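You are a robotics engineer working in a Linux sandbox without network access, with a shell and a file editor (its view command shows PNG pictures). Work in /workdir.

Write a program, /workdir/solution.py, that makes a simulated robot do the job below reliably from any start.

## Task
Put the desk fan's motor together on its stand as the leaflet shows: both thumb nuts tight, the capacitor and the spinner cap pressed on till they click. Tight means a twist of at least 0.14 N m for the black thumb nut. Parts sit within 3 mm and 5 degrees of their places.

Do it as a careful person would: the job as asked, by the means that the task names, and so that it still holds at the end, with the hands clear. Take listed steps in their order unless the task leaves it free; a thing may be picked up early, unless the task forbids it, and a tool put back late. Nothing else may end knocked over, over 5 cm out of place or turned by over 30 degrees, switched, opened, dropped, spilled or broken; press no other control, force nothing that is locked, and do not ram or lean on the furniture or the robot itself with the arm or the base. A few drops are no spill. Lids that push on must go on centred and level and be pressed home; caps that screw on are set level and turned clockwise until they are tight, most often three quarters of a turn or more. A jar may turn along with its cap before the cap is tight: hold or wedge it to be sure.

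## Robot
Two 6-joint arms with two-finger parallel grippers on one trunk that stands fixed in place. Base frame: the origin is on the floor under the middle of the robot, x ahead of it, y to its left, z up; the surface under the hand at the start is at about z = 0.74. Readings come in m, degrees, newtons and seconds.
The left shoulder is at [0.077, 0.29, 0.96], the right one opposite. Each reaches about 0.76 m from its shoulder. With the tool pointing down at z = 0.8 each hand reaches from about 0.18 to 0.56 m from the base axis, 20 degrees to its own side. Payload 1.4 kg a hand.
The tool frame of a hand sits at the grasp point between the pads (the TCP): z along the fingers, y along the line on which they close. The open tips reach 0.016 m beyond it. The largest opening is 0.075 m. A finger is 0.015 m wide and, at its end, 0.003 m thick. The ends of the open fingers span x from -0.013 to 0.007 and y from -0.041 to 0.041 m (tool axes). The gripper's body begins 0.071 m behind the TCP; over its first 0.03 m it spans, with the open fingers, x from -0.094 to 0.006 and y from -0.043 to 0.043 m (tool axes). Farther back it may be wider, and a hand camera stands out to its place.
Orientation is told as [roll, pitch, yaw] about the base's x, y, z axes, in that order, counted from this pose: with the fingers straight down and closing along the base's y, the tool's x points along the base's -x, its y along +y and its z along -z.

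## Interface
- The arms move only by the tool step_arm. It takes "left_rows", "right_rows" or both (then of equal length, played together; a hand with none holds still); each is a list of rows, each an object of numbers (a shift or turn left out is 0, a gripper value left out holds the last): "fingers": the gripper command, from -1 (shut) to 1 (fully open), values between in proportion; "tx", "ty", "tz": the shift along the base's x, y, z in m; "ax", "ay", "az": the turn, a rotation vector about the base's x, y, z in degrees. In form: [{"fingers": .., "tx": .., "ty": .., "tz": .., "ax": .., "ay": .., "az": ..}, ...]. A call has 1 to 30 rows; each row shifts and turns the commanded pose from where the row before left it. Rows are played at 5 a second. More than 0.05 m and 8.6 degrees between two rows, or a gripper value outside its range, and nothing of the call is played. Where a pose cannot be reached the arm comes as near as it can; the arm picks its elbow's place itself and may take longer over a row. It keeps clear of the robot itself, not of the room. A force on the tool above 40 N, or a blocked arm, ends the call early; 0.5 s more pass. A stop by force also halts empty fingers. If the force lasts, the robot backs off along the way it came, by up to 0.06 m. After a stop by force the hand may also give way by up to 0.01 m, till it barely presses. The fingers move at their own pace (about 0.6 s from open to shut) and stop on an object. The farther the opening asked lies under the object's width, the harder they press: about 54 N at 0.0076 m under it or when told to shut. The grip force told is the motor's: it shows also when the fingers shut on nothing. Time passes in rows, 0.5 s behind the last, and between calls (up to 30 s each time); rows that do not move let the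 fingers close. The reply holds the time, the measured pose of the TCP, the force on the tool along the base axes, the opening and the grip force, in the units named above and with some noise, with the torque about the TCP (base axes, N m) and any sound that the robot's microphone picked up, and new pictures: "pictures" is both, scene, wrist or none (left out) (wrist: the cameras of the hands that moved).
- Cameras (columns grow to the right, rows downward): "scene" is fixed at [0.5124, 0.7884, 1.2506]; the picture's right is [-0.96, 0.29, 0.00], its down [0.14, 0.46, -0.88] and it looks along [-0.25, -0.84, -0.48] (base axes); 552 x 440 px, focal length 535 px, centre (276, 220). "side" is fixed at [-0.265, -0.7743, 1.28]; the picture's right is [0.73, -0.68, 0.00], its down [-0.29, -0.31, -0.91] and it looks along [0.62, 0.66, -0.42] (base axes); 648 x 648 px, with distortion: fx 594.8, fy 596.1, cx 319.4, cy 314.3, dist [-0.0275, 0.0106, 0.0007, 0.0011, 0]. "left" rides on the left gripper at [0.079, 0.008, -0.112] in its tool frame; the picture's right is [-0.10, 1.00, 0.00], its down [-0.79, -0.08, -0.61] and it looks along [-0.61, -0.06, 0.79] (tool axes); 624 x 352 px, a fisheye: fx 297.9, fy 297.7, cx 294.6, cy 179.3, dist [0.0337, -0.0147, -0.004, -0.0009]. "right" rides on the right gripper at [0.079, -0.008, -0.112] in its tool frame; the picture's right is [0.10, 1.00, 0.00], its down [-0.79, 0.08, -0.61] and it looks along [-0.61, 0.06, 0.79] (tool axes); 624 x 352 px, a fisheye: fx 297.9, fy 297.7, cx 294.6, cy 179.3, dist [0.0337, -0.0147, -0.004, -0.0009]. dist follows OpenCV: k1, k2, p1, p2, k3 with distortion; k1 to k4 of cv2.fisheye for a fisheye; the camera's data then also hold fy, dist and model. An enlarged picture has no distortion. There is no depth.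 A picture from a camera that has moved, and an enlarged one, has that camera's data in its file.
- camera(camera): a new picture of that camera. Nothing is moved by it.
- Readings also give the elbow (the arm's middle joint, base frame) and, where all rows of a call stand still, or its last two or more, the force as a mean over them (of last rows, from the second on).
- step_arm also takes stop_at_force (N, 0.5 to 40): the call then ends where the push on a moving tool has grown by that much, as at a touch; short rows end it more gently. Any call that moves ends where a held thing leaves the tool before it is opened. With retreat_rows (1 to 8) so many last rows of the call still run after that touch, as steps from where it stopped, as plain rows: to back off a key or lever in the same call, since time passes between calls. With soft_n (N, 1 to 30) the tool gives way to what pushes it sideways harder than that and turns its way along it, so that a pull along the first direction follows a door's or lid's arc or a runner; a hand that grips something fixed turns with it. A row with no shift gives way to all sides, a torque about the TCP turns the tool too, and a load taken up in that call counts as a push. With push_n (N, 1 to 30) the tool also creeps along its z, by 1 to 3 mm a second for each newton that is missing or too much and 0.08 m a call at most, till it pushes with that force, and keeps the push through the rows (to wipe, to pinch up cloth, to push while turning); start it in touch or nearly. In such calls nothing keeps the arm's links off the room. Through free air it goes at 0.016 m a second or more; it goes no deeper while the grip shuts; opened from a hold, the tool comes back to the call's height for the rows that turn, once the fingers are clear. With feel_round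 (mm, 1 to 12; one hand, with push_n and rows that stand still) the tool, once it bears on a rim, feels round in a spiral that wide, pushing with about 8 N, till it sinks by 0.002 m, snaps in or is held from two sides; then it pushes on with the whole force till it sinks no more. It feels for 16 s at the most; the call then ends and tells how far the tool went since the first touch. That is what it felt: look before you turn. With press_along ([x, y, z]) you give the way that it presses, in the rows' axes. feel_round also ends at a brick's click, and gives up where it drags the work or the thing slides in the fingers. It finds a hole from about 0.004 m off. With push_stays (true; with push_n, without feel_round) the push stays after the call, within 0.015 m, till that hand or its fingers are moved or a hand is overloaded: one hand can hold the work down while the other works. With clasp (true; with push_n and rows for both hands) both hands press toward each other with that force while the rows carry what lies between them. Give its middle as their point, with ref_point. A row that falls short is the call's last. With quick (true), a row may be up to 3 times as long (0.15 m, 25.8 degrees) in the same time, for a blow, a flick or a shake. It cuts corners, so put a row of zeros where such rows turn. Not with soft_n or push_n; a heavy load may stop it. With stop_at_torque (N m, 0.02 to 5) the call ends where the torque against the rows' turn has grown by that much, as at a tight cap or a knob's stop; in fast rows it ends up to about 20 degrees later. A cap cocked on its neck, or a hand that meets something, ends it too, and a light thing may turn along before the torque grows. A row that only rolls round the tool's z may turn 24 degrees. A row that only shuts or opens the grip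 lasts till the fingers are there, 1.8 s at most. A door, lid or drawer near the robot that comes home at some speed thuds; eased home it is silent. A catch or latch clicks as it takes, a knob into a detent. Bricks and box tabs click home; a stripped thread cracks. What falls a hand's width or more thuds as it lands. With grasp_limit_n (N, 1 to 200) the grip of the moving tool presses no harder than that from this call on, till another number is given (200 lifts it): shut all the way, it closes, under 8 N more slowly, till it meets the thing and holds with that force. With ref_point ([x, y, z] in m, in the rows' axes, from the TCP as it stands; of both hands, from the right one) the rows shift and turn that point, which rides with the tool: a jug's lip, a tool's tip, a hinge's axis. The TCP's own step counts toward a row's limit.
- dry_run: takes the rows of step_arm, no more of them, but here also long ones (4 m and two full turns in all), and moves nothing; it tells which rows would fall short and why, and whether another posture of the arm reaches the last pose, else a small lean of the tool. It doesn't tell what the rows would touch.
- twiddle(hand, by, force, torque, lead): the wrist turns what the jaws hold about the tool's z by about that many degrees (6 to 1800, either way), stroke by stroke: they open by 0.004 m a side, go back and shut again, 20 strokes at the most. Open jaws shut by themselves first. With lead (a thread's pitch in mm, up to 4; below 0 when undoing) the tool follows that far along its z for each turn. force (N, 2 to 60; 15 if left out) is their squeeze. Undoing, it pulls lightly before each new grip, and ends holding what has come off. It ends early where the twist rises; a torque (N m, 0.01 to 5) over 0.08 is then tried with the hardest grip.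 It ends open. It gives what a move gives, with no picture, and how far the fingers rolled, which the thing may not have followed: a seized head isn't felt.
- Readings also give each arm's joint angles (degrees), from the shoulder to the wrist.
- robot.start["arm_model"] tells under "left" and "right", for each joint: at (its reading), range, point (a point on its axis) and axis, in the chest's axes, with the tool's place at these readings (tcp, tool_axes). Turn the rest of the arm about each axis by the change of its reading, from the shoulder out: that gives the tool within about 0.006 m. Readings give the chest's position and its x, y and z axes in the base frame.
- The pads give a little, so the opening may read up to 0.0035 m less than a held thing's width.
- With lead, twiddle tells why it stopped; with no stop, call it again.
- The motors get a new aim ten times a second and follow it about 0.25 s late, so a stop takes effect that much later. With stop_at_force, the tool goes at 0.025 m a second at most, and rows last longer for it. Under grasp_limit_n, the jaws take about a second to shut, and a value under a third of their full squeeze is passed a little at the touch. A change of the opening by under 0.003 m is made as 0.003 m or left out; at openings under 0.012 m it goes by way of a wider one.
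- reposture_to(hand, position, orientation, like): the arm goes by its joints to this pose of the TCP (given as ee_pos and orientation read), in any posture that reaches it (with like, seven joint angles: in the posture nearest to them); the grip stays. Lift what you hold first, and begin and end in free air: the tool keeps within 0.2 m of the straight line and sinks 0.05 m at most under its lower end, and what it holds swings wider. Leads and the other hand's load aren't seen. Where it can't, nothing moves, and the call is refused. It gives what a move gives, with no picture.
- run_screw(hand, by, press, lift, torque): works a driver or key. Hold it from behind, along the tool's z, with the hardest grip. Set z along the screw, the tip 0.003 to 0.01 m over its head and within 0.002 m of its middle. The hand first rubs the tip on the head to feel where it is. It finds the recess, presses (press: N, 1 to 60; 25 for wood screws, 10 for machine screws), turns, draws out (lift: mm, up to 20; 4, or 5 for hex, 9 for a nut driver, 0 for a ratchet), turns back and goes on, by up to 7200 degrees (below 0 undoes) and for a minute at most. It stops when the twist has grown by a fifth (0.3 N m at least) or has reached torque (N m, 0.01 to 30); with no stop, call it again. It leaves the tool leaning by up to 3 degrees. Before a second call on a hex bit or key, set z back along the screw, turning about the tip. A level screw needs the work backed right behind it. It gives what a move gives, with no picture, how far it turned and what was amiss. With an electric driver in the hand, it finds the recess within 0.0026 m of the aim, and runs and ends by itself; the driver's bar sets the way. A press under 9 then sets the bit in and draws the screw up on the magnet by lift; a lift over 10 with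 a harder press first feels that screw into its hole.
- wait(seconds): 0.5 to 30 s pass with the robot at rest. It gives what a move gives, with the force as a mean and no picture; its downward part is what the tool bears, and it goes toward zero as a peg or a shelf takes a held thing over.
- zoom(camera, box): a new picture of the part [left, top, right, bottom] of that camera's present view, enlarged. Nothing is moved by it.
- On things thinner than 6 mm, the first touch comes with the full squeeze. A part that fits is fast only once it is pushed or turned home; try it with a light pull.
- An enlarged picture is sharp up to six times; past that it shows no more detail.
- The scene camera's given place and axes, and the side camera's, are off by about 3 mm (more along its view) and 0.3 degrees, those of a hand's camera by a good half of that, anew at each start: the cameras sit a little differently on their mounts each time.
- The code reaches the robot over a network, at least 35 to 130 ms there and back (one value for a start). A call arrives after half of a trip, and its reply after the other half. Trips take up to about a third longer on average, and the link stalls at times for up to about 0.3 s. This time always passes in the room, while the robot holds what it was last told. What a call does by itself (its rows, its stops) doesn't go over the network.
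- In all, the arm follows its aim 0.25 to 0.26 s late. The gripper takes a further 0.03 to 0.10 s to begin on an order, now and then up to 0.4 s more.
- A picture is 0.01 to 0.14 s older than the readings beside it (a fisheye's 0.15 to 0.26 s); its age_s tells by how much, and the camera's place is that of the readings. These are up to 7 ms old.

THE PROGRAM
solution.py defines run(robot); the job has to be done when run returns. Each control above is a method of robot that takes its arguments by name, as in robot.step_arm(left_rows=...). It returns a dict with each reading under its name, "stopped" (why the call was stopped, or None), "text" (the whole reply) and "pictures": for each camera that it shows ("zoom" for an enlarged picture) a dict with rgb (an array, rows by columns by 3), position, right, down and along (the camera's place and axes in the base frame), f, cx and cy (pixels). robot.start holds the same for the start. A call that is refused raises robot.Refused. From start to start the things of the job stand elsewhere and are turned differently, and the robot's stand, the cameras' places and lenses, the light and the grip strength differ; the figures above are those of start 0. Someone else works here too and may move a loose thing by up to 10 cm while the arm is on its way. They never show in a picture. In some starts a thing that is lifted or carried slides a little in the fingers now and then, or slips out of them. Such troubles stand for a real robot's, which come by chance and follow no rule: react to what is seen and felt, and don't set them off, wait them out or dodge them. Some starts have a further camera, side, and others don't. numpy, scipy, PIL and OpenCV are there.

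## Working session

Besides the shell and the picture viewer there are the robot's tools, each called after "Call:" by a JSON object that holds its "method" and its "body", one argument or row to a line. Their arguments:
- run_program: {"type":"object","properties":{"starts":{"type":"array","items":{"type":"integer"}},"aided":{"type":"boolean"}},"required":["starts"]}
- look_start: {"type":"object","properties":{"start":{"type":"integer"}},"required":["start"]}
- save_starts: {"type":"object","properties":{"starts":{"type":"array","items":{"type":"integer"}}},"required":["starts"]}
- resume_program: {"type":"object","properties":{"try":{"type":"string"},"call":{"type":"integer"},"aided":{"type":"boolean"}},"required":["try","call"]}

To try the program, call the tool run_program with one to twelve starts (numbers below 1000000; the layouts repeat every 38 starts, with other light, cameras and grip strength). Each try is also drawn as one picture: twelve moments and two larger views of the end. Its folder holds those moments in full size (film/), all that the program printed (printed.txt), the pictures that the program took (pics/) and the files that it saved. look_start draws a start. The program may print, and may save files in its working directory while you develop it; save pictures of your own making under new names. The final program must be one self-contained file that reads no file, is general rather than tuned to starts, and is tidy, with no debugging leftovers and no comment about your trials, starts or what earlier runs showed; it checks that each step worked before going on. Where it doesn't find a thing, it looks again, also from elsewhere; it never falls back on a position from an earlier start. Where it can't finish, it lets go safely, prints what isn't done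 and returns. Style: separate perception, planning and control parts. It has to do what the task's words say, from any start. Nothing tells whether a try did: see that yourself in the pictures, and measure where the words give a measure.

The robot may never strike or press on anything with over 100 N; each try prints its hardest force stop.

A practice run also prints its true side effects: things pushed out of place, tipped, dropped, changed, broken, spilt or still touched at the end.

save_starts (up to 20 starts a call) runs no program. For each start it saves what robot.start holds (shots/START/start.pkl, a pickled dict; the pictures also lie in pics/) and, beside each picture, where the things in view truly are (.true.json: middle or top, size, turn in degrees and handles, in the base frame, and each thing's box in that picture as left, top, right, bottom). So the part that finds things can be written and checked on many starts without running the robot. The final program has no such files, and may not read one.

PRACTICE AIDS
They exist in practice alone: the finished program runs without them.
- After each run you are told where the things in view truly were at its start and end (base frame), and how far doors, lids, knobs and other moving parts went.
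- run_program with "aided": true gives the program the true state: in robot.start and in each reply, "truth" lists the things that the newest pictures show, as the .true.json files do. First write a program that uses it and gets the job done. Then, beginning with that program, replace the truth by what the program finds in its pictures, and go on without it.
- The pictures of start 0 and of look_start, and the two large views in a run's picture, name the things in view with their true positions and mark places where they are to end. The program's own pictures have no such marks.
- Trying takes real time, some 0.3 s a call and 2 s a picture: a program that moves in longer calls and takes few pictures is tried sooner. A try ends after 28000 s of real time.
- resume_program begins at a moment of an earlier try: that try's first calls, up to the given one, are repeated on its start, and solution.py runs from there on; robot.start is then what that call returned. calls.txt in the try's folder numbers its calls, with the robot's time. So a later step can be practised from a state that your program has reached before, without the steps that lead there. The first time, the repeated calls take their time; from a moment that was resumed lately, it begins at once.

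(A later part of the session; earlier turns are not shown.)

```bash
cd /workdir; cat src/20_fit.py src/30_kin.py
```

```text
# ======================================================================================
# Perception
# ======================================================================================

class Picture:
    """A picture with its lens and the pose of its camera (x right, y down, z ahead)."""

    def __init__(self, data):
        self.rgb = data.get("rgb")
        axes = np.array([data["right"], data["down"], data["along"]], float).T
        self.pose = pose(data["position"], Rotation.from_matrix(axes).as_matrix())
        self.focal = np.array([data["f"], data.get("fy", data["f"])], float)
        self.centre = np.array([data["cx"], data["cy"]], float) - 0.5
        self.fisheye = data.get("model") == "fisheye"
        self.dist = np.array(data.get("dist", np.zeros(5)), float)
        self.size = np.array(self.rgb.shape[1::-1])
        self.blockers = []
        self._gradients = {}

    @property
    def eye(self):
        return self.pose[:3, 3]

    def _bend(self, r):
        """Distance from the picture's centre, in focal lengths, of a ray r = tan(angle) off the axis."""
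        k = self.dist
        if self.fisheye:
            a = np.arctan(r)
            return a * (1 + k[0] * a ** 2 + k[1] * a ** 4 + k[2] * a ** 6 + k[3] * a ** 8)
        return r * (1 + k[0] * r ** 2 + k[1] * r ** 4)

    def project(self, points):
        local = (np.atleast_2d(points) - self.eye) @ self.pose[:3, :3]
        flat = local[:, :2] / np.maximum(local[:, 2:], 1e-4)
        r = np.maximum(np.linalg.norm(flat, axis=1, keepdims=True), 1e-9)
        return self.centre + self.focal * flat * self._bend(r) / r

    def rays(self, pixels):
        flat = (np.atleast_2d(pixels) - self.centre) / self.focal
        bent = np.maximum(np.linalg.norm(flat, axis=1, keepdims=True), 1e-9)
        table = np.tan(np.linspace(0, 1.4, 4000))
        r = np.interp(bent, self._bend(table), table)
        return unit(np.c_[flat * r / bent, np.ones(len(flat))]) @ self.pose[:3, :3].T

    def at_height(self, pixels, z):
        """Where the rays through these pixels meet the level z."""
        rays = self.rays(pixels)
        return self.eye + rays * (z - self.eye[2]) / np.minimum(rays[:, 2:], -0.02)

    def contains(self, pixels, margin=2):
        return np.all((pixels >= margin) & (pixels <= self.size - 1 - margin), axis=1)

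    def pixels_per_metre(self, point):
        across = unit(np.cross(point - self.eye, self.pose[:3, 1]))
        return float(np.linalg.norm(np.diff(self.project([point, point + MM * across]), axis=0)) / MM)

    def hidden(self, points, others=()):
        """Whether the hands or the other things, as (shape, pose), hide these points."""
        result = np.zeros(len(points), bool)
        for shape, T in list(self.blockers) + list(others):
            back = inverse(T)
            result |= shape.blocks(carry(back, points), carry(back, self.eye))
        return result

    def gradients(self, blur=1.0):
        """Products of the colour gradients (xx, xy, yy), in units of the picture's grain."""
        if blur not in self._gradients:
            image = cv2.GaussianBlur(np.sqrt(self.rgb.astype(np.float32) + 12), (0, 0), blur)
            gx = cv2.Scharr(image, cv2.CV_32F, 1, 0, scale=1 / 32)
            gy = cv2.Scharr(image, cv2.CV_32F, 0, 1, scale=1 / 32)
            tensor = np.dstack([(gx * gx).sum(2), (gx * gy).sum(2), (gy * gy).sum(2)])
            grain = max(np.percentile(tensor[::3, ::3, 0] + tensor[::3, ::3, 2], 35), (0.025 / blur) ** 2)
            self._gradients[blur] = (tensor / grain).astype(np.float32)
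        return self._gradients[blur]


def edge_strength(tensor, normals):
    """From 0 to 1: how clearly the picture has an edge across these normals. Also the plain gradient."""
    nx, ny = normals[..., 0], normals[..., 1]
    across = np.maximum(tensor[..., 0] * nx * nx + 2 * tensor[..., 1] * nx * ny + tensor[..., 2] * ny * ny, 1e-9)
    aligned = across / (tensor[..., 0] + tensor[..., 2] + 1e-6)
    return across / (across + 12.0) * np.clip((aligned - 0.7) / 0.2, 0, 1), np.sqrt(across)


class Outline:
    """The edges of a shape at a pose as they would show in a picture."""

    def __init__(self, picture, shape, T, others=(), most=700):
        index = shape.edges_seen_from(carry(inverse(T), picture.eye))
        pixels = picture.project(carry(T, shape.points[index]))
        whole = shape.lengths[index].sum()
        index = index[picture.contains(pixels, 3)]
        index = index[~picture.hidden(carry(T, shape.points[index]), others)]
        self.share = shape.lengths[index].sum() / max(whole, 1e-9)
        self.index = index[::1 + len(index) // most]
        self.picture, self.shape = picture, shape
        self.place(T)

    def place(self, T):
        self.points = carry(T, self.shape.points[self.index])
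        self.pixels = self.picture.project(self.points)
        tangents = self.shape.tangents[self.index] @ T[:3, :3].T
        along = self.picture.project(self.points + 1e-4 * tangents) - self.pixels
        self.normals = unit(along[:, ::-1] * (1, -1))
        self.weights = np.linalg.norm(along, axis=1) / 1e-4 * self.shape.lengths[self.index]

    def slopes(self):
        """How far each edge point moves across its edge, in pixels for a metre along each axis."""
        moved = [self.picture.project(self.points + 1e-4 * axis) - self.pixels for axis in np.eye(3)]
        return np.einsum("kij,ij->ik", np.array(moved), self.normals) / 1e-4

    def matches(self, reach, blur=1.0):
        """Offsets and strengths of the picture's edges along each normal, within reach pixels."""
        steps = np.arange(-np.ceil(reach) - 1, np.ceil(reach) + 1.1, max(0.5, blur / 2))
        grid = (self.pixels[:, None] + steps[None, :, None] * self.normals[:, None]).astype(np.float32)
        tensor = cv2.remap(self.picture.gradients(blur), grid[..., 0], grid[..., 1], cv2.INTER_LINEAR)
        strength, size = edge_strength(tensor, self.normals[:, None])
        before, here, after = size[:, :-2], size[:, 1:-1], size[:, 2:]
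        peak = (here > before) & (here >= after)
        finer = 0.5 * (before - after) / np.minimum(before - 2 * here + after, -1e-9)
        strength = np.where(peak, strength[:, 1:-1] * (here / (size.max(1, keepdims=True) + 1e-9)) ** 0.3, 0)
        offsets = steps[1:-1] + np.where(peak, finer, 0) * (steps[1] - steps[0])
        best = np.argsort(-strength, axis=1)[:, :4]
        return np.take_along_axis(offsets, best, 1), np.take_along_axis(strength, best, 1)

    def support(self, tolerance=1.2):
        """For each edge point, from 0 to 1: how well the picture bears it out."""
        offsets, strength = self.matches(3 * tolerance)
        return (strength * np.exp(-0.5 * (offsets / tolerance) ** 2)).max(1)


class Fit:
    """A pose found in pictures, how well its edges are borne out (score, 0 to 1), the share of them
    that is in view, and the information matrix of its twist."""

    def __init__(self, T, score=0.0, share=0.0, information=None):
        self.pose, self.score, self.share = T, score, share
        self.information = np.zeros((6, 6)) if information is None else information


def fit_edges(pictures, shape, T, reach, belief=None, others=()):
    """Moves the shape from the pose T, which is up to reach (m) off, onto the edges in the pictures.

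    belief is (pose, information matrix): what is known of the pose without the pictures.
    """
    believed, firmness = belief or (T, np.linalg.inv(doubt_of(0.03, 15)))
    scales = [picture.pixels_per_metre(T[:3, 3]) for picture in pictures]
    widths = [max(reach * max(scales) / 2, 1.5)]
    while widths[-1] > 0.9:
        widths.append(max(widths[-1] * 0.55, 0.8))
    outlines, information = [], np.zeros((6, 6))
    for stage, widest in enumerate(widths + [0.8]):
        if stage % 2 == 0 or stage == len(widths):
            outlines = [Outline(picture, shape, T, others) for picture in pictures]
        terms = []
        for outline, scale in zip(outlines, scales):
            if len(outline.index) < 8:
                continue
            width = max(widest * scale / max(scales), 0.8)
            outline.place(T)
            slopes = outline.slopes()
            jacobian = np.c_[slopes, np.cross(outline.points - T[:3, 3], slopes)]
            terms.append((jacobian, outline.weights, width, *outline.matches(2.5 * width, 2.0 if width > 4 else 1.0)))
        if not terms:
            return Fit(T)
        twist, lead = np.zeros(6), twist_between(T, believed)
        for _ in range(8):
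            information, pull = np.zeros((6, 6)), firmness @ lead
            for jacobian, weights, width, offsets, strength in terms:
                odds = strength * np.exp(-0.5 * ((offsets - (jacobian @ twist)[:, None]) / width) ** 2)
                odds *= (weights / (12 * width ** 2) / (odds.sum(1) + 0.15))[:, None]
                information += jacobian.T @ (jacobian * odds.sum(1)[:, None])
                pull += jacobian.T @ (odds * offsets).sum(1)
            twist = np.linalg.solve(information + firmness, pull)
        T = nudged(T, twist)
    outlines = [outline for outline in outlines if len(outline.index) >= 8]
    for outline in outlines:
        outline.place(T)
    score = np.average(np.concatenate([outline.support() for outline in outlines]),
                       weights=np.concatenate([outline.weights for outline in outlines]))
    return Fit(T, float(score), max(outline.share for outline in outlines), information)


def slide_outlines(picture, shape, guesses, reach, others=(), keep=4, grain=0.5 * MM):
    """Slides the outline of each guess over the picture by up to reach (m); gives the best poses."""
    scale = picture.pixels_per_metre(guesses[0][:3, 3])
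    cell = max(2, int(round(grain * scale)))
    span = int(np.ceil(reach * scale / cell))
    tensor = picture.gradients(1.0 if cell < 4 else 2.0)
    maps = []
    for angle in np.arange(12) * np.pi / 12:
        strength, size = edge_strength(tensor, np.array([np.cos(angle), np.sin(angle)], np.float32))
        strength = cv2.dilate(strength * size / (size + 4), np.ones((cell + 1, cell + 1), np.uint8))
        strength = cv2.GaussianBlur(strength[cell // 2::cell, cell // 2::cell], (0, 0), 0.7)
        maps.append(np.pad(strength - 0.6 * cv2.blur(strength, (11, 11)), span + 1))
    found = []
    for T in guesses:
        outline = Outline(picture, shape, T, others, most=260)
        if len(outline.index) < 12:
            continue
        bins = np.round(np.arctan2(outline.normals[:, 1], outline.normals[:, 0]) * 12 / np.pi).astype(int) % 12
        total = np.zeros((2 * span + 1, 2 * span + 1), np.float32)
        for (u, v), k, weight in zip((outline.pixels // cell).astype(int) + 1, bins, outline.weights):
            total += np.float32(weight) * maps[k][v:v + 2 * span + 1, u:u + 2 * span + 1]
        v, u = np.unravel_index(total.argmax(), total.shape)
        old, new = picture.rays(picture.project(T[:3, 3]) + [(0, 0), ((u - span) * cell, (v - span) * cell)])
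        moved = pose(picture.eye + new * np.linalg.norm(T[:3, 3] - picture.eye), swing(old, new) @ T[:3, :3])
        found.append((total.max() / outline.weights.sum() * outline.share ** 0.3, moved))
    return [T for _, T in sorted(found, key=lambda item: -item[0])[:keep]]


# ======================================================================================
# Arm model
# ======================================================================================

TOOL_DOWN = np.diag([-1.0, 1.0, -1.0])


def tool_rotation(yaw, lean=0.0):
    """The tool's axes with the fingers down and leaning away from the camera, then turned by yaw."""
    return turns(UP, np.radians(yaw)) @ turns([0, -1.0, 0], np.radians(lean)) @ TOOL_DOWN


class Chain:
    """The arm as its motors know it: a turning base, three parallel joints and a wrist of two.

    Joint angles are in radians; all methods take one of a kind or a stack.
    """

    def __init__(self, model, chest):
        real = [k for k, axis in enumerate(model["axis"]) if np.linalg.norm(axis) > 0.5]
        self.real = real
        self.at = np.radians(model["at"])[real]
        self.limits = np.radians(model["range"])[real]
        self.points = np.array(model["point"])[real] + chest
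        self.axes = unit(np.array(model["axis"])[real])
        self.tool = pose(np.array(model["tcp"]) + chest,
                         Rotation.from_matrix(np.array(model["tool_axes"]).T).as_matrix())
        self.outward = np.cross(self.axes[1], UP)
        wrist = self.points[4] + self.axes[4] * ((self.points[5] - self.points[4]) @ self.axes[4])
        self.wrist = carry(inverse(self.tool), wrist)
        plane = (np.vstack([self.points[1:4], wrist]) - self.points[0]) @ (self.outward + 1j * UP)
        self.shoulder, self.links = plane[0], np.diff(plane)

    def frames(self, q):
        """The tool's pose, and a point on each joint's axis and its direction."""
        q = np.asarray(q, float)
        T, points, axes = np.broadcast_to(np.eye(4), q.shape[:-1] + (4, 4)), [], []
        for k, (point, axis) in enumerate(zip(self.points, self.axes)):
            points.append(carry(T, point))
            axes.append(T[..., :3, :3] @ axis)
            rotation = turns(axis, q[..., k] - self.at[k])
            T = T @ pose(point - rotation @ point, rotation)
        return T @ self.tool, np.stack(points, -2), np.stack(axes, -2)

    def forward(self, q):
        return self.frames(q)[0]

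    def solve(self, T):
        """Joint angles for a tool pose, elbow up, whatever the limits; nan beyond the arm's length."""
        def angle(a, b, axis):
            return np.arctan2(np.cross(a, b) @ axis, np.sum(a * b, -1) - (a @ axis) * (b @ axis))

        pitch, side, roll = self.axes[3:]
        wrist = carry(T, self.wrist) - self.points[0]
        base = angle(self.outward, wrist, self.axes[0])
        rest = turns(self.axes[0], -base) @ T[..., :3, :3] @ self.tool[:3, :3].T
        pointing = rest @ roll
        level = np.cross(side, pitch) * np.sign(np.cross(side, pitch) @ roll)
        aside = (np.arcsin(np.clip(pointing @ pitch, -1, 1)) * np.sign(np.cross(side, level) @ pitch)
                 - angle(level, roll, side))
        bow = angle(turns(side, aside) @ roll, pointing, pitch)
        spin = angle(side, turns(side, -aside) @ turns(pitch, -bow) @ rest @ side, roll)
        upper, fore, hand = self.links
        span = np.hypot(wrist[..., 0], wrist[..., 1]) + 1j * wrist[..., 2] - self.shoulder - hand * np.exp(-1j * bow)
        cosine = (abs(span) ** 2 + abs(upper) ** 2 - abs(fore) ** 2) / (2 * abs(span) * abs(upper))
        raised = abs(upper) * np.exp(1j * (np.angle(span) + np.arccos(np.where(np.abs(cosine) < 1, cosine, np.nan))))
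        with np.errstate(invalid="ignore"):
            first, second = -np.angle(raised / upper), -np.angle((span - raised) / fore)
        q = self.at + np.stack([base, first, second - first, bow - second, aside, spin], -1)
        middle = self.limits.mean(1)
        return middle + wrap(q - middle, 2 * np.pi)

    def elbow_room(self, q):
        """How far the hand is from the robot's shelf, from the arm's foot and from the upper arm."""
        T, points, _ = self.frames(q)
        balls = carry(T, [(0.074, 0, -0.131), (-0.028, 0, -0.06), (-0.06, 0, -0.08)])
        shelf = np.linalg.norm(balls - np.clip(balls, (-0.1, -0.42, 0.81), (0.15, 0.42, 0.86)), axis=-1)
        foot = distance_to_line(balls, self.points[0] - 0.04 * UP, self.points[0] + 0.045 * UP) - 0.022
        upper = distance_to_line(balls, points[..., 1:2, :], points[..., 2:3, :]) - 0.031
        return (np.minimum(shelf, np.minimum(foot, upper)) - (0.039, 0.08, 0.08)).min(-1)

    def slack(self, q):
        """How far, in degrees, the posture is from a joint's limit, the stretched elbow and the robot itself."""
        stretched = self.at[2] + np.angle(self.links[1] / self.links[0])
        margins = np.minimum(q - self.limits[:, 0], self.limits[:, 1] - q).min(-1)
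        margins = np.degrees(np.minimum(margins, (q[..., 2] - stretched) / 2 - 0.1))
        return np.nan_to_num(np.minimum(margins, self.elbow_room(q) / (2 * MM) - 2), nan=-90.0)

    def loads(self, q):
        """The torques of the arm's own weight on its joints (N m)."""
        T, points, axes = self.frames(q)
        centres = [(points[..., k, :] + points[..., k + 1, :]) / 2 for k in range(1, 5)] + [carry(T, (-0.035, 0, -0.1))]
        torques = np.zeros(np.shape(q))
        for last, (mass, centre) in enumerate(zip((1.3, 1.0, 0.45, 0.4, 0.75), centres), 2):
            moments = np.cross(centre[..., None, :] - points[..., :last, :], -9.81 * mass * UP)
            torques[..., :last] += np.sum(moments * axes[..., :last, :], -1)
        return torques


class TrueArm:
    """Where the tool really is for given joint readings.

    Its errors: the joints' zeros (6), their give under the arm's weight (4), the play in them, which
    changes as they move (6), the place of the base (6) and that of the tool on the wrist (6).
    The first joint bears no weight, so it trails its motor by its backlash either way.
    """

    ZERO, GIVE, PLAY, BASE, TOOL = slice(0, 6), slice(6, 10), slice(10, 16), slice(16, 22), slice(22, 28)
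    PLAY_SIZE = np.radians([0.06, 0.05, 0.05, 0.12, 0.12, 0.12])
    BACKLASH = np.radians(0.12)

    def __init__(self, chain):
        self.chain, self.trail = chain, 0.0
        self.errors = np.zeros(28)
        self.errors[self.GIVE] = np.radians([0.03, 0.03, 0.5, 0.4])
        self.doubt = np.r_[np.radians([1.5, 0.6, 1.0, 3.0, 1.3, 2.6, 0.05, 0.12, 0.45, 0.5]), self.PLAY_SIZE,
                           np.array([6, 4, 3]) * MM, np.radians([0.25, 0.35, 0.1]),
                           np.full(3, 0.6 * MM), np.radians([0.2] * 3)]

    def _bent(self, q):
        bend = self.errors[self.ZERO] + self.errors[self.PLAY]
        return bend + np.r_[0, self.errors[self.GIVE], 0] * self.chain.loads(q) - self.trail * np.eye(6)[0]

    def follow(self, motion):
        """Takes note of a motion of the joints."""
        self.trail = float(np.clip(self.trail + motion[0], -self.BACKLASH, self.BACKLASH))

    def _ends(self):
        foot = self.chain.points[0]
        return nudged(pose(foot), self.errors[self.BASE]) @ pose(-foot), nudged(np.eye(4), self.errors[self.TOOL])

    def forward(self, q):
        base, tool = self._ends()
        return base @ self.chain.forward(q + self._bent(q)) @ tool

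    def solve(self, T):
        """The joint readings at which the tool is really at T."""
        base, tool = self._ends()
        real = self.chain.solve(inverse(base) @ T @ inverse(tool))
        return real - self._bent(real - self._bent(real))

    def slopes(self, q, point):
        """The twist, at a point that rides with the tool, for a unit of each error."""
        T, points, axes = self.chain.frames(q + self._bent(q))
        joints = np.r_[np.cross(axes, point - points).T, axes.T]
        return np.c_[joints, (joints * self.chain.loads(q))[:, 1:5], joints, lever(point - points[0]),
                     lever(point - T[:3, 3]) @ both(T[:3, :3])]
```

```bash
cd /workdir; cat src/35_world.py src/40_eyes.py
```

```text
# ======================================================================================
# What is believed of the room
# ======================================================================================

TABLE = 0.74
BOARD_TOP = TABLE + 8 * MM
KINDS = (STAND, SMALL_BOARD, LARGE_BOARD, BUSH, STATOR, ROTOR, COLLAR, SHELL, NUT, NUT, CAPACITOR, BLADE, CAP)
STATES = 2 * 28 + 6 * len(KINDS)


class Room:
    pose = np.eye(4)

    def slopes(self, point):
        return np.zeros((6, STATES))


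ROOM = Room()


def read_pose(readings, side):
    rotation = Rotation.from_euler("xyz", readings[side + "_orientation"], degrees=True).as_matrix()
    return pose(readings[side + "_ee_pos"], rotation @ TOOL_DOWN)


class Hand:
    """An arm's joint readings (q), its opening, its camera's place on it and what it holds."""

    def __init__(self, side, start, states):
        self.side, self.states = side, states
        self.chain = Chain(start["arm_model"][side], np.array(start["chest position"]))
        self.model = TrueArm(self.chain)
        self.base = self.chain.points[0]
        self.lens = Picture(start["pictures"][side])
        self.told_mount = inverse(read_pose(start, side)) @ self.lens.pose
        self.mount = self.told_mount
        self.q, self.gap = self.chain.solve(read_pose(start, side)), start[side + "_finger_gap"]
        self.q_when_seen = self.q
        self.load = None

    @property
    def pose(self):
        return self.model.forward(self.q)

    def bodies(self):
        T = self.pose
        return [(hand_shape(self.gap), T), (CAMERA_BODY, T)]

    def slopes(self, point):
        out = np.zeros((6, STATES))
        out[:, self.states] = self.model.slopes(self.q, point)
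        return out

    def correct(self, step):
        self.model.errors += step[self.states]


class Thing:
    """A thing of the job. Its pose is kept in the frame of its parent: the room, the stand or a hand."""

    def __init__(self, kind, states):
        self.kind, self.shape, self.states = kind, kind.shape, states
        self.parent, self.local = ROOM, None

    @property
    def found(self):
        return self.local is not None

    @property
    def pose(self):
        return self.parent.pose @ self.local

    @property
    def centre(self):
        return carry(self.pose, self.shape.centre)

    def slopes(self, point):
        out = self.parent.slopes(point)
        out[:, self.states] = lever(point - self.pose[:3, 3]) @ both(self.parent.pose[:3, :3])
        return out

    def correct(self, step):
        if self.found:
            self.local = nudged(self.local, step[self.states])


class World:
    """A Kalman filter over the errors of both arms and the poses of the things."""

    def __init__(self, start):
        self.hands = [Hand(side, start, slice(28 * k, 28 * k + 28)) for k, side in enumerate(("left", "right"))]
        self.things = [Thing(kind, slice(56 + 6 * k, 62 + 6 * k)) for k, kind in enumerate(KINDS)]
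        self.stand, self.boards, self.parts = self.things[0], self.things[1:3], self.things[3:]
        self.fixtures = [(ROBOT_SHELF, np.eye(4))]
        self.covariance = np.diag(np.r_[np.tile(self.hands[0].model.doubt, 2), np.zeros(STATES - 56)] ** 2)

    def of_kind(self, kind):
        return [thing for thing in self.things if thing.kind is kind]

    def bodies(self, *left_out):
        return [(thing.shape, thing.pose) for thing in self.things if thing.found and thing not in left_out]

    def place(self, thing, parent, T, doubt):
        """Starts afresh with the thing at T on its parent; doubt is a covariance in the room's axes."""
        thing.parent, thing.local = parent, inverse(parent.pose) @ T
        self.covariance[thing.states, :] = self.covariance[:, thing.states] = 0
        self.loosen(thing, doubt)

    def loosen(self, thing, doubt):
        axes = both(thing.parent.pose[:3, :3])
        self.covariance[thing.states, thing.states] += axes.T @ doubt @ axes

    def _slopes(self, thing, observer):
        point = thing.pose[:3, 3]
        return thing.slopes(point) - observer.slopes(point)

    def doubt(self, thing, observer):
        """Covariance of the thing's pose as it would show to the observer."""
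        slopes = self._slopes(thing, observer)
        return slopes @ self.covariance @ slopes.T

    def forget_play(self, hand):
        """The farther an arm has moved since its last picture, the less is known of the play in it."""
        kept = np.exp(-0.03 - np.abs(hand.q - hand.q_when_seen).sum() / np.radians(50))
        play = np.arange(STATES)[hand.states][TrueArm.PLAY]
        hand.model.errors[TrueArm.PLAY] *= kept
        self.covariance[play, :] *= kept
        self.covariance[:, play] *= kept
        self.covariance[play, play] += (1 - kept ** 2) * TrueArm.PLAY_SIZE ** 2
        hand.q_when_seen = hand.q

    def observe(self, thing, observer, T, information):
        """Takes in that the thing shows at T from where the observer is believed to be."""
        seen, axes = inverse(observer.pose) @ T, observer.pose[:3, :3]
        done = np.zeros(STATES)
        for _ in range(3):
            turned = both(observer.pose[:3, :3] @ axes.T)
            weight, slopes = turned @ information @ turned.T, self._slopes(thing, observer)
            shared = self.covariance @ slopes.T
            gain = shared @ np.linalg.solve(weight @ slopes @ shared + np.eye(6), weight)
            step = gain @ (twist_between(thing.pose, observer.pose @ seen) + slopes @ done) - done
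            for item in self.hands + self.things:
                item.correct(step)
            done += step
        self.covariance -= gain @ shared.T
        self.covariance = (self.covariance + self.covariance.T) / 2
# ======================================================================================
# Measuring things with the hand cameras
# ======================================================================================

GOOD_FIT = 0.5


def sober(fit, thing, eye):
    """The information in a fit, less what small faults of the shape and the lens take from it."""
    shape, T = thing.shape, fit.pose
    centre = carry(T, shape.centre)
    distance = np.linalg.norm(centre - eye)
    depth = distance * (0.001 + 0.08 * MM / shape.radius)
    floor = doubt_of((0.1 * MM, 0.1 * MM, depth), 0.06 + np.degrees(0.08 * MM / shape.radius),
                     frame=swing(UP, centre - eye))
    if thing.kind.fold == 0:
        floor += doubt_of(0, 0, 90, T[:3, :3])
    floor = lever(T[:3, 3] - centre) @ floor @ lever(T[:3, 3] - centre).T
    return np.linalg.solve(np.eye(6) + fit.information @ floor, fit.information)


def reach_of(shape, T, doubt):
    """How far the shape's edges may lie from where they are expected."""
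    moves = [lever(corner - T[:3, 3])[:3] for corner in carry(T, shape.hull[::max(1, len(shape.hull) // 12)])]
    return 2.5 * np.sqrt(max(np.linalg.eigvalsh(move @ doubt @ move.T)[-1] for move in moves))


def attitudes(kind):
    """Rotations that stand for all the ways in which a loose thing may lie."""
    def tilted(degrees, count):
        return [yawed(a) @ about((0, 1, 0), degrees) for a in np.linspace(0, 360, count, endpoint=False)]

    if kind.fold == 0:
        ways = tilted(0, 1) + tilted(25, 8) + tilted(65, 12) + tilted(90, 24)[:12 if kind.two_way else 24]
        return ways if kind.two_way else ways + tilted(115, 12) + tilted(155, 8) + tilted(180, 1)
    if kind.tumbles:
        faces = [about((0, 1, 0), a) for a in (0, 25, -25, 65, 90, 115)] + [about((1, 0, 0), 90)]
        faces += [about((1, 0, 0), a) @ face for a in (15, -15) for face in (faces[0], faces[4])]
        return [yawed(a) @ face for a in range(0, 180, 15) for face in faces]
    leans = [np.eye(3)] + [about(yawed(a)[0], 11) for a in range(0, 360, 72) if kind.seats]
    return [lean @ yawed(a) for a in np.arange(0, 360 / kind.fold, 10) for lean in leans]


class Eyes:
    def __init__(self, robot, world):
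        self.robot, self.world = robot, world
        self.random = np.random.default_rng(0)

    def adopt(self, hand, data):
        picture = Picture(data)
        picture.hand = hand
        hand.q = hand.chain.solve(picture.pose @ inverse(hand.told_mount))
        self.world.forget_play(hand)
        return self.aligned(picture)

    def aligned(self, picture):
        """Puts the picture's camera where it is now believed to be."""
        picture.pose = picture.hand.pose @ picture.hand.mount
        picture.blockers = [body for hand in self.world.hands for body in hand.bodies()[:1 + (hand is not picture.hand)]]
        return picture

    def wide(self, hand):
        return self.adopt(hand, self.robot.camera(camera=hand.side)["pictures"][hand.side])

    def zoom(self, hand, points, margin):
        """An enlarged picture of these points and the margin (m) around them; None if they are out of view."""
        lens = hand.lens
        lens.pose = hand.pose @ hand.mount
        pixels = lens.project(points)
        margin *= lens.pixels_per_metre(np.mean(points, axis=0))
        low, high = np.maximum(pixels.min(0) - margin, 0), np.minimum(pixels.max(0) + margin, lens.size)
        if np.any(high - low < 8):
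            return None
        half = np.minimum(np.maximum((high - low) / 2, 52), lens.size / 2)
        middle = np.clip((low + high) / 2, half, lens.size - half)
        corners = [int(round(value)) for value in np.r_[middle - half, middle + half]]
        return self.adopt(hand, self.robot.zoom(camera=hand.side, box=corners)["pictures"]["zoom"])

    def close_up(self, hand, thing):
        doubt = self.world.doubt(thing, hand)
        margin = reach_of(thing.shape, thing.pose, doubt) + 3 * MM
        return self.zoom(hand, carry(thing.pose, thing.shape.hull), margin)

    def match(self, picture, thing):
        """The best fit of a thing near where it is expected."""
        self.aligned(picture)
        shape, T, others = thing.shape, thing.pose, self.world.bodies(thing)
        doubt = self.world.doubt(thing, picture.hand)
        reach = reach_of(shape, T, doubt)
        belief = T, np.linalg.inv(4 * doubt + doubt_of(0.5 * MM, 0.5))
        starts = [T]
        if reach > 4 * MM:
            twists = self.random.multivariate_normal(np.zeros(6), doubt, int(min(reach / MM, 30)))
            guesses = [T] + [nudged(T, twist) for twist in twists]
            starts += slide_outlines(picture, shape, guesses, reach, others, 3, max(0.5 * MM, shape.radius / 100))
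        fits = [fit_edges([picture], shape, start, min(reach + 0.5 * MM, 4 * MM), belief, others) for start in starts]
        return max(fits, key=lambda fit: fit.score)

    def accept(self, picture, thing, fit):
        self.world.observe(thing, picture.hand, fit.pose, sober(fit, thing, picture.eye))

    def measure(self, hand, thing, picture=None):
        """Looks at a thing where it is expected and takes in what shows; tells whether it was there."""
        picture = picture or self.close_up(hand, thing)
        if picture is None:
            return False
        fit = self.match(picture, thing)
        if fit.score < GOOD_FIT or fit.share < 0.15:
            return False
        self.accept(picture, thing, fit)
        return True

    def calibrate(self, picture):
        """Finds the camera's true place on the hand from the open fingers in a wide picture."""
        hand = picture.hand
        picture.blockers = []
        belief = hand.pose, np.linalg.inv(doubt_of(2 * MM, 0.15))
        fit = fit_edges([picture], hand_shape(hand.gap), hand.pose, 5 * MM, belief)
        if fit.score > GOOD_FIT:
            hand.mount = inverse(fit.pose) @ picture.pose
        return fit

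    def identify(self, picture, thing, centre, reach):
        """Fits of a thing that lies any way up with its middle near centre, the best first."""
        self.aligned(picture)
        shape, others = thing.shape, self.world.bodies(thing)
        guesses = [pose(centre - rotation @ shape.centre, rotation) for rotation in attitudes(thing.kind)]
        starts = slide_outlines(picture, shape, guesses, reach, others, 8, max(0.5 * MM, shape.radius / 60))
        firmness = np.linalg.inv(doubt_of(5 * MM, 12, 20))
        fits = [fit_edges([picture], shape, T, max(2.5 * MM, shape.radius / 10), (T, firmness), others) for T in starts]
        return sorted(fits, key=lambda fit: -fit.score)
```

```bash
cd /workdir; cat src/50_plan.py src/60_arm.py
```

```text
# ======================================================================================
# Planning
# ======================================================================================

PAD_SPOTS = ((1, 10, 0.0), (1, 7, 0.1), (1, 12.5, 0.4), (3.7, 13, 1.2), (-2.5, 13, 1.2))
WIDEST = 0.075
APPROACH = 30 * MM
TRAVEL_MARGIN = 20 * MM


def gaps(poses, bodies, obstacles, most):
    """For each tool pose: how far, up to most, the bodies on the tool are from the table and the obstacles."""
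    least = np.full(len(poses), most)
    for shape, local in bodies:
        T = poses @ local
        corners = carry(T, shape.hull)
        low, high = corners.min(1), corners.max(1)
        least = np.minimum(least, low[:, 2] - TABLE)
        for other, U, other_low, other_high in obstacles:
            near = np.flatnonzero(np.all((low < other_high + most) & (high > other_low - most), axis=1))
            relative = inverse(U) @ T[near]
            for solid, probes, X in ((other, shape.probes, relative), (shape, other.probes, inverse(relative))):
                if len(near):
                    distances = solid.distance(carry(X, probes).reshape(-1, 3), most)
                    least[near] = np.minimum(least[near], distances.reshape(len(near), -1).min(1))
    return least


def boxed(bodies):
    """Obstacles, each with the box around it."""
    return [(shape, T, carry(T, shape.hull).min(0), carry(T, shape.hull).max(0)) for shape, T in bodies]


def bare_hand(gap):
    return [(hand_shape(gap), np.eye(4)), (CAMERA_BODY, np.eye(4))]


def backed_off(T, distance):
    return shifted(T, -distance * T[..., :3, 2])


def raised(T, heights):
    return shifted(T, np.multiply.outer(heights, UP))


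def steepness(T):
    """Degrees between the fingers and straight down."""
    return np.degrees(np.arccos(np.clip(-T[..., 2, 2], -1, 1)))


@functools.lru_cache(maxsize=None)
def grasps_of(kind):
    """The tool's poses in a thing's frame that grip it, with their widths and how poor they are."""
    leans = np.arange(-180, 180, 5)
    ways = [(tool_rotation(a, leans), kind.widths[int(a % 180 == 0)], kind.holds, 0.0)
            for a in range(0, 360, 90 if kind.fold else 15)]
    if kind.tumbles:
        ways += [(about((1, 0, 0), a) @ tool_rotation(0, leans), kind.widths[2], kind.shape.centre[2:], 2.0)
                 for a in (90, -90)]
    holds, widths, costs = [], [], []
    for rotations, width, heights, way_cost in ways:
        for (rank, height), (x, z, spot_cost) in itertools.product(enumerate(heights), PAD_SPOTS):
            holds.append(pose(height * UP - rotations @ np.array([x, 0, z]) * MM, rotations))
            widths.append(np.full(len(leans), width))
            costs.append(np.full(len(leans), way_cost + spot_cost + 0.3 * rank))
    holds, widths, costs = np.concatenate(holds), np.concatenate(widths), np.concatenate(costs)
    if kind.two_way:
        return np.concatenate([holds, kind.flip @ holds]), np.tile(widths, 2), np.tile(costs, 2)
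    return holds, widths, costs


def levelled(thing):
    """The thing's pose; if it is round, spun so that its y is level."""
    T = thing.pose
    if thing.kind.fold:
        return T
    return pose(T[:3, 3], swing(UP, T[:3, 2]) @ yawed(heading(T[:3, 2])))


class Reach:
    """A pose of the tool, with the opening that the fingers have there when they don't grip."""

    def __init__(self, T, width, opening, cost):
        self.pose, self.width, self.opening, self.cost = T, width, opening, cost


class Planner:
    def __init__(self, world):
        self.world = world
        self.random = np.random.default_rng(0)

    def obstacles(self, *left_out):
        held = [hand.load for hand in self.world.hands]
        return boxed(self.world.bodies(*left_out, *held) + self.world.fixtures)

    def strain(self, hand, poses):
        """The cost of tool poses for the arm: infinite out of reach."""
        q = hand.model.solve(poses)
        slack = hand.chain.slack(q)
        with np.errstate(invalid="ignore"):
            cost = (np.maximum(12 - slack, 0) / 5) ** 2 + (q[..., 5] / 2.5) ** 2
        return np.where(slack > 2.5, cost, np.inf)

    # ---- paths

    def _lifted(self, hand, q, height):
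        """A posture with the tool turned as at q but at this height, as little nearer to the base as need be."""
        T = hand.model.forward(q)
        inward = unit((hand.base - T[:3, 3]) * (1, 1, 0))
        options = hand.model.solve(shifted(T, max(height - T[2, 3], 0) * UP + np.outer(np.arange(0, 0.2, 0.01), inward)))
        options = options[hand.chain.slack(options) > 3]
        return options[0] if len(options) else q

    def _detours(self, hand, start, goal):
        yield []
        for height in (0.83, 0.87, 0.91, 0.95):
            first, last = self._lifted(hand, start, height), self._lifted(hand, goal, height)
            yield [first, last]
            yield [first, np.r_[last[:5], first[5]], last]
            yield [first, np.r_[first[:5], last[5]], last]
        for _ in range(40):
            height = self.random.uniform(0.85, 0.97)
            first, last = self._lifted(hand, start, height), self._lifted(hand, goal, height)
            between = (first + last) / 2 + self.random.normal(size=6) * np.radians([10, 15, 15, 20, 10, 40])
            if hand.chain.slack(between) > 3:
                yield [first, between, last]

    def route(self, hand, goal, gap):
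        """Postures that lead clear of everything to the goal, and the room at each; None if there are none."""
        bodies = bare_hand(gap) + ([(hand.load.shape, hand.load.local)] if hand.load else [])
        obstacles = self.obstacles() + boxed([b for other in self.world.hands if other is not hand for b in other.bodies()])
        best, best_spare = None, -0.4 * TRAVEL_MARGIN
        for vias in self._detours(hand, hand.q, goal):
            stops = [hand.q] + vias + [goal]
            legs = [np.linspace(a, b, 2 + int(np.abs(b - a).max() / np.radians(2.5)))[1:] for a, b in zip(stops, stops[1:])]
            path = np.vstack([hand.q] + legs)
            slack = hand.chain.slack(path)
            if slack.min() < min(slack[0], slack[-1], 2) - 0.5:
                continue
            poses = hand.model.forward(path)
            room = gaps(poses, bodies, obstacles, 1.5 * TRAVEL_MARGIN)
            tips = carry(poses, [(0, 0, 0), (0.05, 0, 0)])
            way = np.r_[0, np.cumsum(np.linalg.norm(np.diff(tips, axis=0), axis=2).max(1))]
            ends = np.minimum(room[[0, -1]], 0.6 * room[[0, -1]])
            needed = np.minimum(np.minimum(ends[0] + 0.15 * way, ends[1] + 0.15 * (way[-1] - way)), TRAVEL_MARGIN)
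            spare = (room - needed).min()
            if spare >= -1e-6:
                return path, room
            if spare > best_spare and np.all(room > 0.5 * needed):
                best, best_spare = (path, room), spare
        return best

    # ---- grasps

    def picks(self, hand, thing, onward, wanted=6):
        """The best way to take the thing. onward(hold, width) is the cost of going on with it, or None."""
        T = levelled(thing)
        holds, widths, costs = grasps_of(thing.kind)
        poses = T @ holds
        usable = np.flatnonzero((steepness(poses) < 56) & (np.abs(poses[:, 2, 1]) < 0.4))
        holds, widths, poses = holds[usable], widths[usable], poses[usable]
        costs = costs[usable] + (steepness(poses) / 25) ** 2 + (poses[:, 2, 1] / 0.2) ** 2
        costs += np.maximum(self.strain(hand, poses), 0.5 * self.strain(hand, backed_off(poses, APPROACH)))
        obstacles, itself = self.obstacles(thing), boxed([(thing.shape, thing.pose)])
        known, best, tried = {}, None, 0
        for k in np.argsort(costs)[:np.isfinite(costs).sum()]:
            if best and (costs[k] > best.cost or tried >= wanted):
                break
            if carry(poses[k], hand_shape(widths[k]).hull)[:, 2].min() < TABLE + 1.5 * MM:
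                continue
            load = inverse(holds[k])
            key = (load[:3, 0 if thing.kind.fold else 2:] * (1000, 1000, 1e4, 1e4)[0 if thing.kind.fold else 2:]).round()
            key = tuple(key.ravel() + 0.0)
            if key in known and known[key] is None:
                continue
            for extra in (12 * MM, 7 * MM):
                opening = min(widths[k] + extra, WIDEST)
                way = backed_off(poses[k], np.array([[0], [0.3], [1]]) * APPROACH)
                room = gaps(way[:1], bare_hand(opening), obstacles, 6 * MM).min()
                if room > 1.5 * MM:
                    break
            if room < 1.5 * MM:
                continue
            if key not in known:
                known[key] = onward(load, widths[k])
            if known[key] is None:
                continue
            room = min(room, gaps(way, bare_hand(opening), obstacles + itself, 6 * MM).min())
            if room < 1.5 * MM:
                continue
            tried += 1
            cost = costs[k] + known[key].cost + 3 * (1 - room / (6 * MM)) ** 2 + (extra < 12 * MM)
            if best is None or cost < best.cost:
                best = Reach(poses[k], widths[k], opening, cost)
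        return best

    def _best_release(self, hand, poses, costs, heights, width, obstacles, load=()):
        """Of these tool poses, reached from above over these heights, the best to let go at."""
        costs = costs + (steepness(poses) / 25) ** 2
        costs = costs + np.max([self.strain(hand, raised(poses, height)) for height in heights], axis=0)
        opening, best = min(width + 6 * MM, WIDEST), None
        for k in np.argsort(costs)[:min(np.isfinite(costs).sum(), 40)]:
            if best and costs[k] > best.cost:
                break
            room = gaps(poses[k:k + 1], bare_hand(opening), obstacles, 6 * MM).min()
            if room > 1.2 * MM:
                room = min(room, gaps(raised(poses[k], heights), bare_hand(opening), obstacles, 6 * MM).min())
                room = min(room, gaps(raised(poses[k], heights[1:]), load, obstacles, 6 * MM).min())
            cost = costs[k] + 3 * (1 - room / (6 * MM)) ** 2
            if room > 1.2 * MM and (best is None or cost < best.cost):
                best = Reach(poses[k], width, opening, cost)
        return best

    def seating(self, hand, thing, seat, load, width, steepest=40, short=0.0):
        """The best tool pose that puts a thing, held at load in the tool's frame, on its seat."""
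        poses = self.world.stand.pose @ seat @ thing.kind.alike @ inverse(load)
        poses = poses[steepness(poses) < steepest]
        heights = np.linspace(short, thing.kind.mouth + 12 * MM, 4)
        if len(poses) == 0:
            return None
        best = self._best_release(hand, raised(poses, short), np.zeros(len(poses)), heights - short, width,
                                  self.obstacles(thing))
        return best and Reach(raised(best.pose, -short), width, best.opening, best.cost)
# ======================================================================================
# Control
# ======================================================================================

STIFFNESS = np.array([80.0, 80.0, 80.0, 10.0, 10.0, 10.0])
STICKING = np.radians([0.19, 0.6, 0.33, 0.15, 0.26, 0.2])
HAIR, SCATTER = np.radians(0.06), np.radians(0.2)
LONGEST_ROW, WIDEST_TURN = 0.045, np.radians(7.8)


class Blocked(Exception):
    """An arm could not go where it was sent."""


class Setback(Exception):
    """A step has not worked out and has to be begun anew."""


class Arm:
    """Moves one arm. Its joints are springs (N m a radian) that stick, so the aim is kept ahead of each
    joint by what it sticks and by what it gives under the load. The aim itself cannot be read: it is
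    reckoned from the rows and put right by how far the joints miss their goals in free air."""

    def __init__(self, robot, hand, planner):
        self.robot, self.hand, self.planner = robot, hand, planner
        self.aim, self.aim_doubt = hand.q.copy(), np.full(6, SCATTER ** 2)
        self.sticking = STICKING.copy()
        self.text = ""

    def take(self, reply, passed=()):
        """Takes in the readings of a reply; passed are the postures on the way there."""
        hand = self.hand
        q = hand.chain.solve(read_pose(reply, hand.side))
        for motion in np.diff([hand.q, *passed, q], axis=0):
            hand.model.follow(motion)
        hand.q, hand.gap, self.text = q, reply[hand.side + "_finger_gap"], reply["text"]
        return reply

    def lose_aim(self):
        self.aim, self.aim_doubt = self.hand.q.copy(), np.full(6, np.radians(1) ** 2)

    def step(self, rows, passed=(), **options):
        return self.take(self.robot.step_arm(**{self.hand.side + "_rows": rows}, **options), passed)

    def _send(self, aims, passed=(), opening=None, quick=False):
        """Takes the aim through these postures, one a row."""
        poses, rows = self.hand.chain.forward(np.vstack([self.aim, *aims])), []
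        for twist in map(twist_between, poses, poses[1:]):
            size = max(np.linalg.norm(twist[:3]) / 0.049, np.linalg.norm(twist[3:]) / np.radians(8.5))
            count = 1 + int(size / (3 if quick else 1))
            values = np.r_[twist[:3], np.degrees(twist[3:])] / count
            rows += [dict(zip(("tx", "ty", "tz", "ax", "ay", "az"), values.tolist())) for _ in range(count)]
        rows.append({})
        if opening is not None:
            rows[0]["fingers"] = 2 * opening / WIDEST - 1
        heard = ""
        for first in range(0, len(rows), 30):
            reply = self.step(rows[first:first + 30], passed[first:first + 30][:-2], **({'quick': True} if quick else {}))
            self.text = heard = heard + self.text
            if reply["stopped"] or "out of reach" in reply["text"]:
                self.lose_aim()
                raise Blocked("the arm was stopped")
        self.aim = aims[-1].copy()

    def _give(self, q, push=0.0):
        """How far the joints give when the tool bears its load and pushes down with so many newtons."""
        load = self.hand.load
        T, points, axes = self.hand.chain.frames(q)
        point = carry(T @ load.local, load.shape.centre * UP) if load else carry(T, (0, 0, 0.016))
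        return np.cross(axes, point - points) @ UP * ((load.kind.weight if load else 0) - push) / STIFFNESS

    def play(self, postures, opening=None, push=None, quick=False):
        """Goes through the postures, one a row; with a push (N, downward), it may be in touch."""
        hand = self.hand
        at, way, aims = hand.q, np.zeros(6), []
        for q in postures:
            moves = np.abs(q - at) > HAIR
            way, at = np.where(moves, np.sign(q - at), way), np.where(moves, q, at)
            aims.append(q + way * self.sticking + self._give(q, push or 0))
            aims[-1][0] += abs(way[0]) * (way[0] * hand.model.BACKLASH - hand.model.trail)
        goal = aims[-1] - way * self.sticking - self._give(postures[-1])
        self._send(aims, postures if len(postures) > 4 else (), opening, quick)
        if push is None:
            miss = goal - hand.q
            gain = np.maximum(self.aim_doubt / (self.aim_doubt + SCATTER ** 2), 1 - 2 * SCATTER / (np.abs(miss) + 1e-9))
            self.aim -= gain * miss
            self.aim_doubt = self.aim_doubt * (1 - np.abs(way) * gain) + (SCATTER / 5) ** 2
            self.sticking = np.clip(self.sticking + 0.05 * way * np.clip(miss, -SCATTER, SCATTER), 0.7 * STICKING, 1.4 * STICKING)

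    def postures(self, poses):
        postures = self.hand.model.solve(np.asarray(poses))
        if np.any(self.hand.chain.slack(postures) < 0):
            raise Blocked("out of reach")
        return postures

    def glide(self, T, step=10 * MM, **options):
        """Goes along the straight line to a pose of the tool."""
        start = self.hand.pose
        twist = twist_between(start, T)
        count = 1 + int(max(np.linalg.norm(twist[:3]) / step, np.linalg.norm(twist[3:]) / np.radians(4)))
        self.play(self.postures([nudged(start, twist * k / count) for k in range(1, count + 1)]), **options)

    def settle(self, T, tolerance, point=(0, 0, 0.01), tries=4):
        """Corrects until the point (in the tool's frame) is where the pose T would have it."""
        for _ in range(tries):
            if np.linalg.norm((carry(self.hand.pose, point) - carry(T, point)) * (1, 1, 0.7)) < tolerance:
                break
            self.glide(T)

    def travel(self, T, opening=None):
        """Goes to a pose of the tool on a way that is clear of everything."""
        hand = self.hand
        route = self.planner.route(hand, self.postures(T), max(hand.gap, opening or 0))
        if not route:
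            raise Blocked("no clear way")
        path, room = route
        poses = hand.chain.forward(path)
        twists = np.array(list(map(twist_between, poses, poses[1:])))
        pace = np.clip(0.2 + room[1:] / (1.5 * TRAVEL_MARGIN), 0.25, 1)
        rows = np.maximum(np.linalg.norm(twists[:, :3], axis=1) / LONGEST_ROW,
                          np.linalg.norm(twists[:, 3:], axis=1) / WIDEST_TURN) / pace
        clock = np.r_[0, np.cumsum(rows + 1e-6)]
        ticks = np.linspace(0, max(clock[-1] - 0.3, 0), 1 + int(np.ceil(clock[-1])))[1:].tolist() + [clock[-1]]
        self.play(np.array([np.interp(ticks, clock, joint) for joint in path.T]).T, opening)

    def press(self, q, newtons):
        """Pushes straight down from the posture q, by 3 N more with each row."""
        aim = q + self._give(q, newtons)
        count = 1 + int(np.abs(aim - self.aim).max() / np.abs(self._give(q, 3) - self._give(q)).max())
        self._send(np.linspace(self.aim, aim, count + 1)[1:])

    def relax(self):
        """Takes the aim back to where the arm is, so that it neither bears nor presses."""
        self._send(np.linspace(self.aim, self.hand.q, 2 + int(np.abs(self.aim - self.hand.q).max() / 0.04))[1:])

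    def open(self, opening):
        self.step([{"fingers": 2 * opening / WIDEST - 1}])

    def shut(self, newtons):
        self.step([{"fingers": -1.0}], grasp_limit_n=newtons)
```

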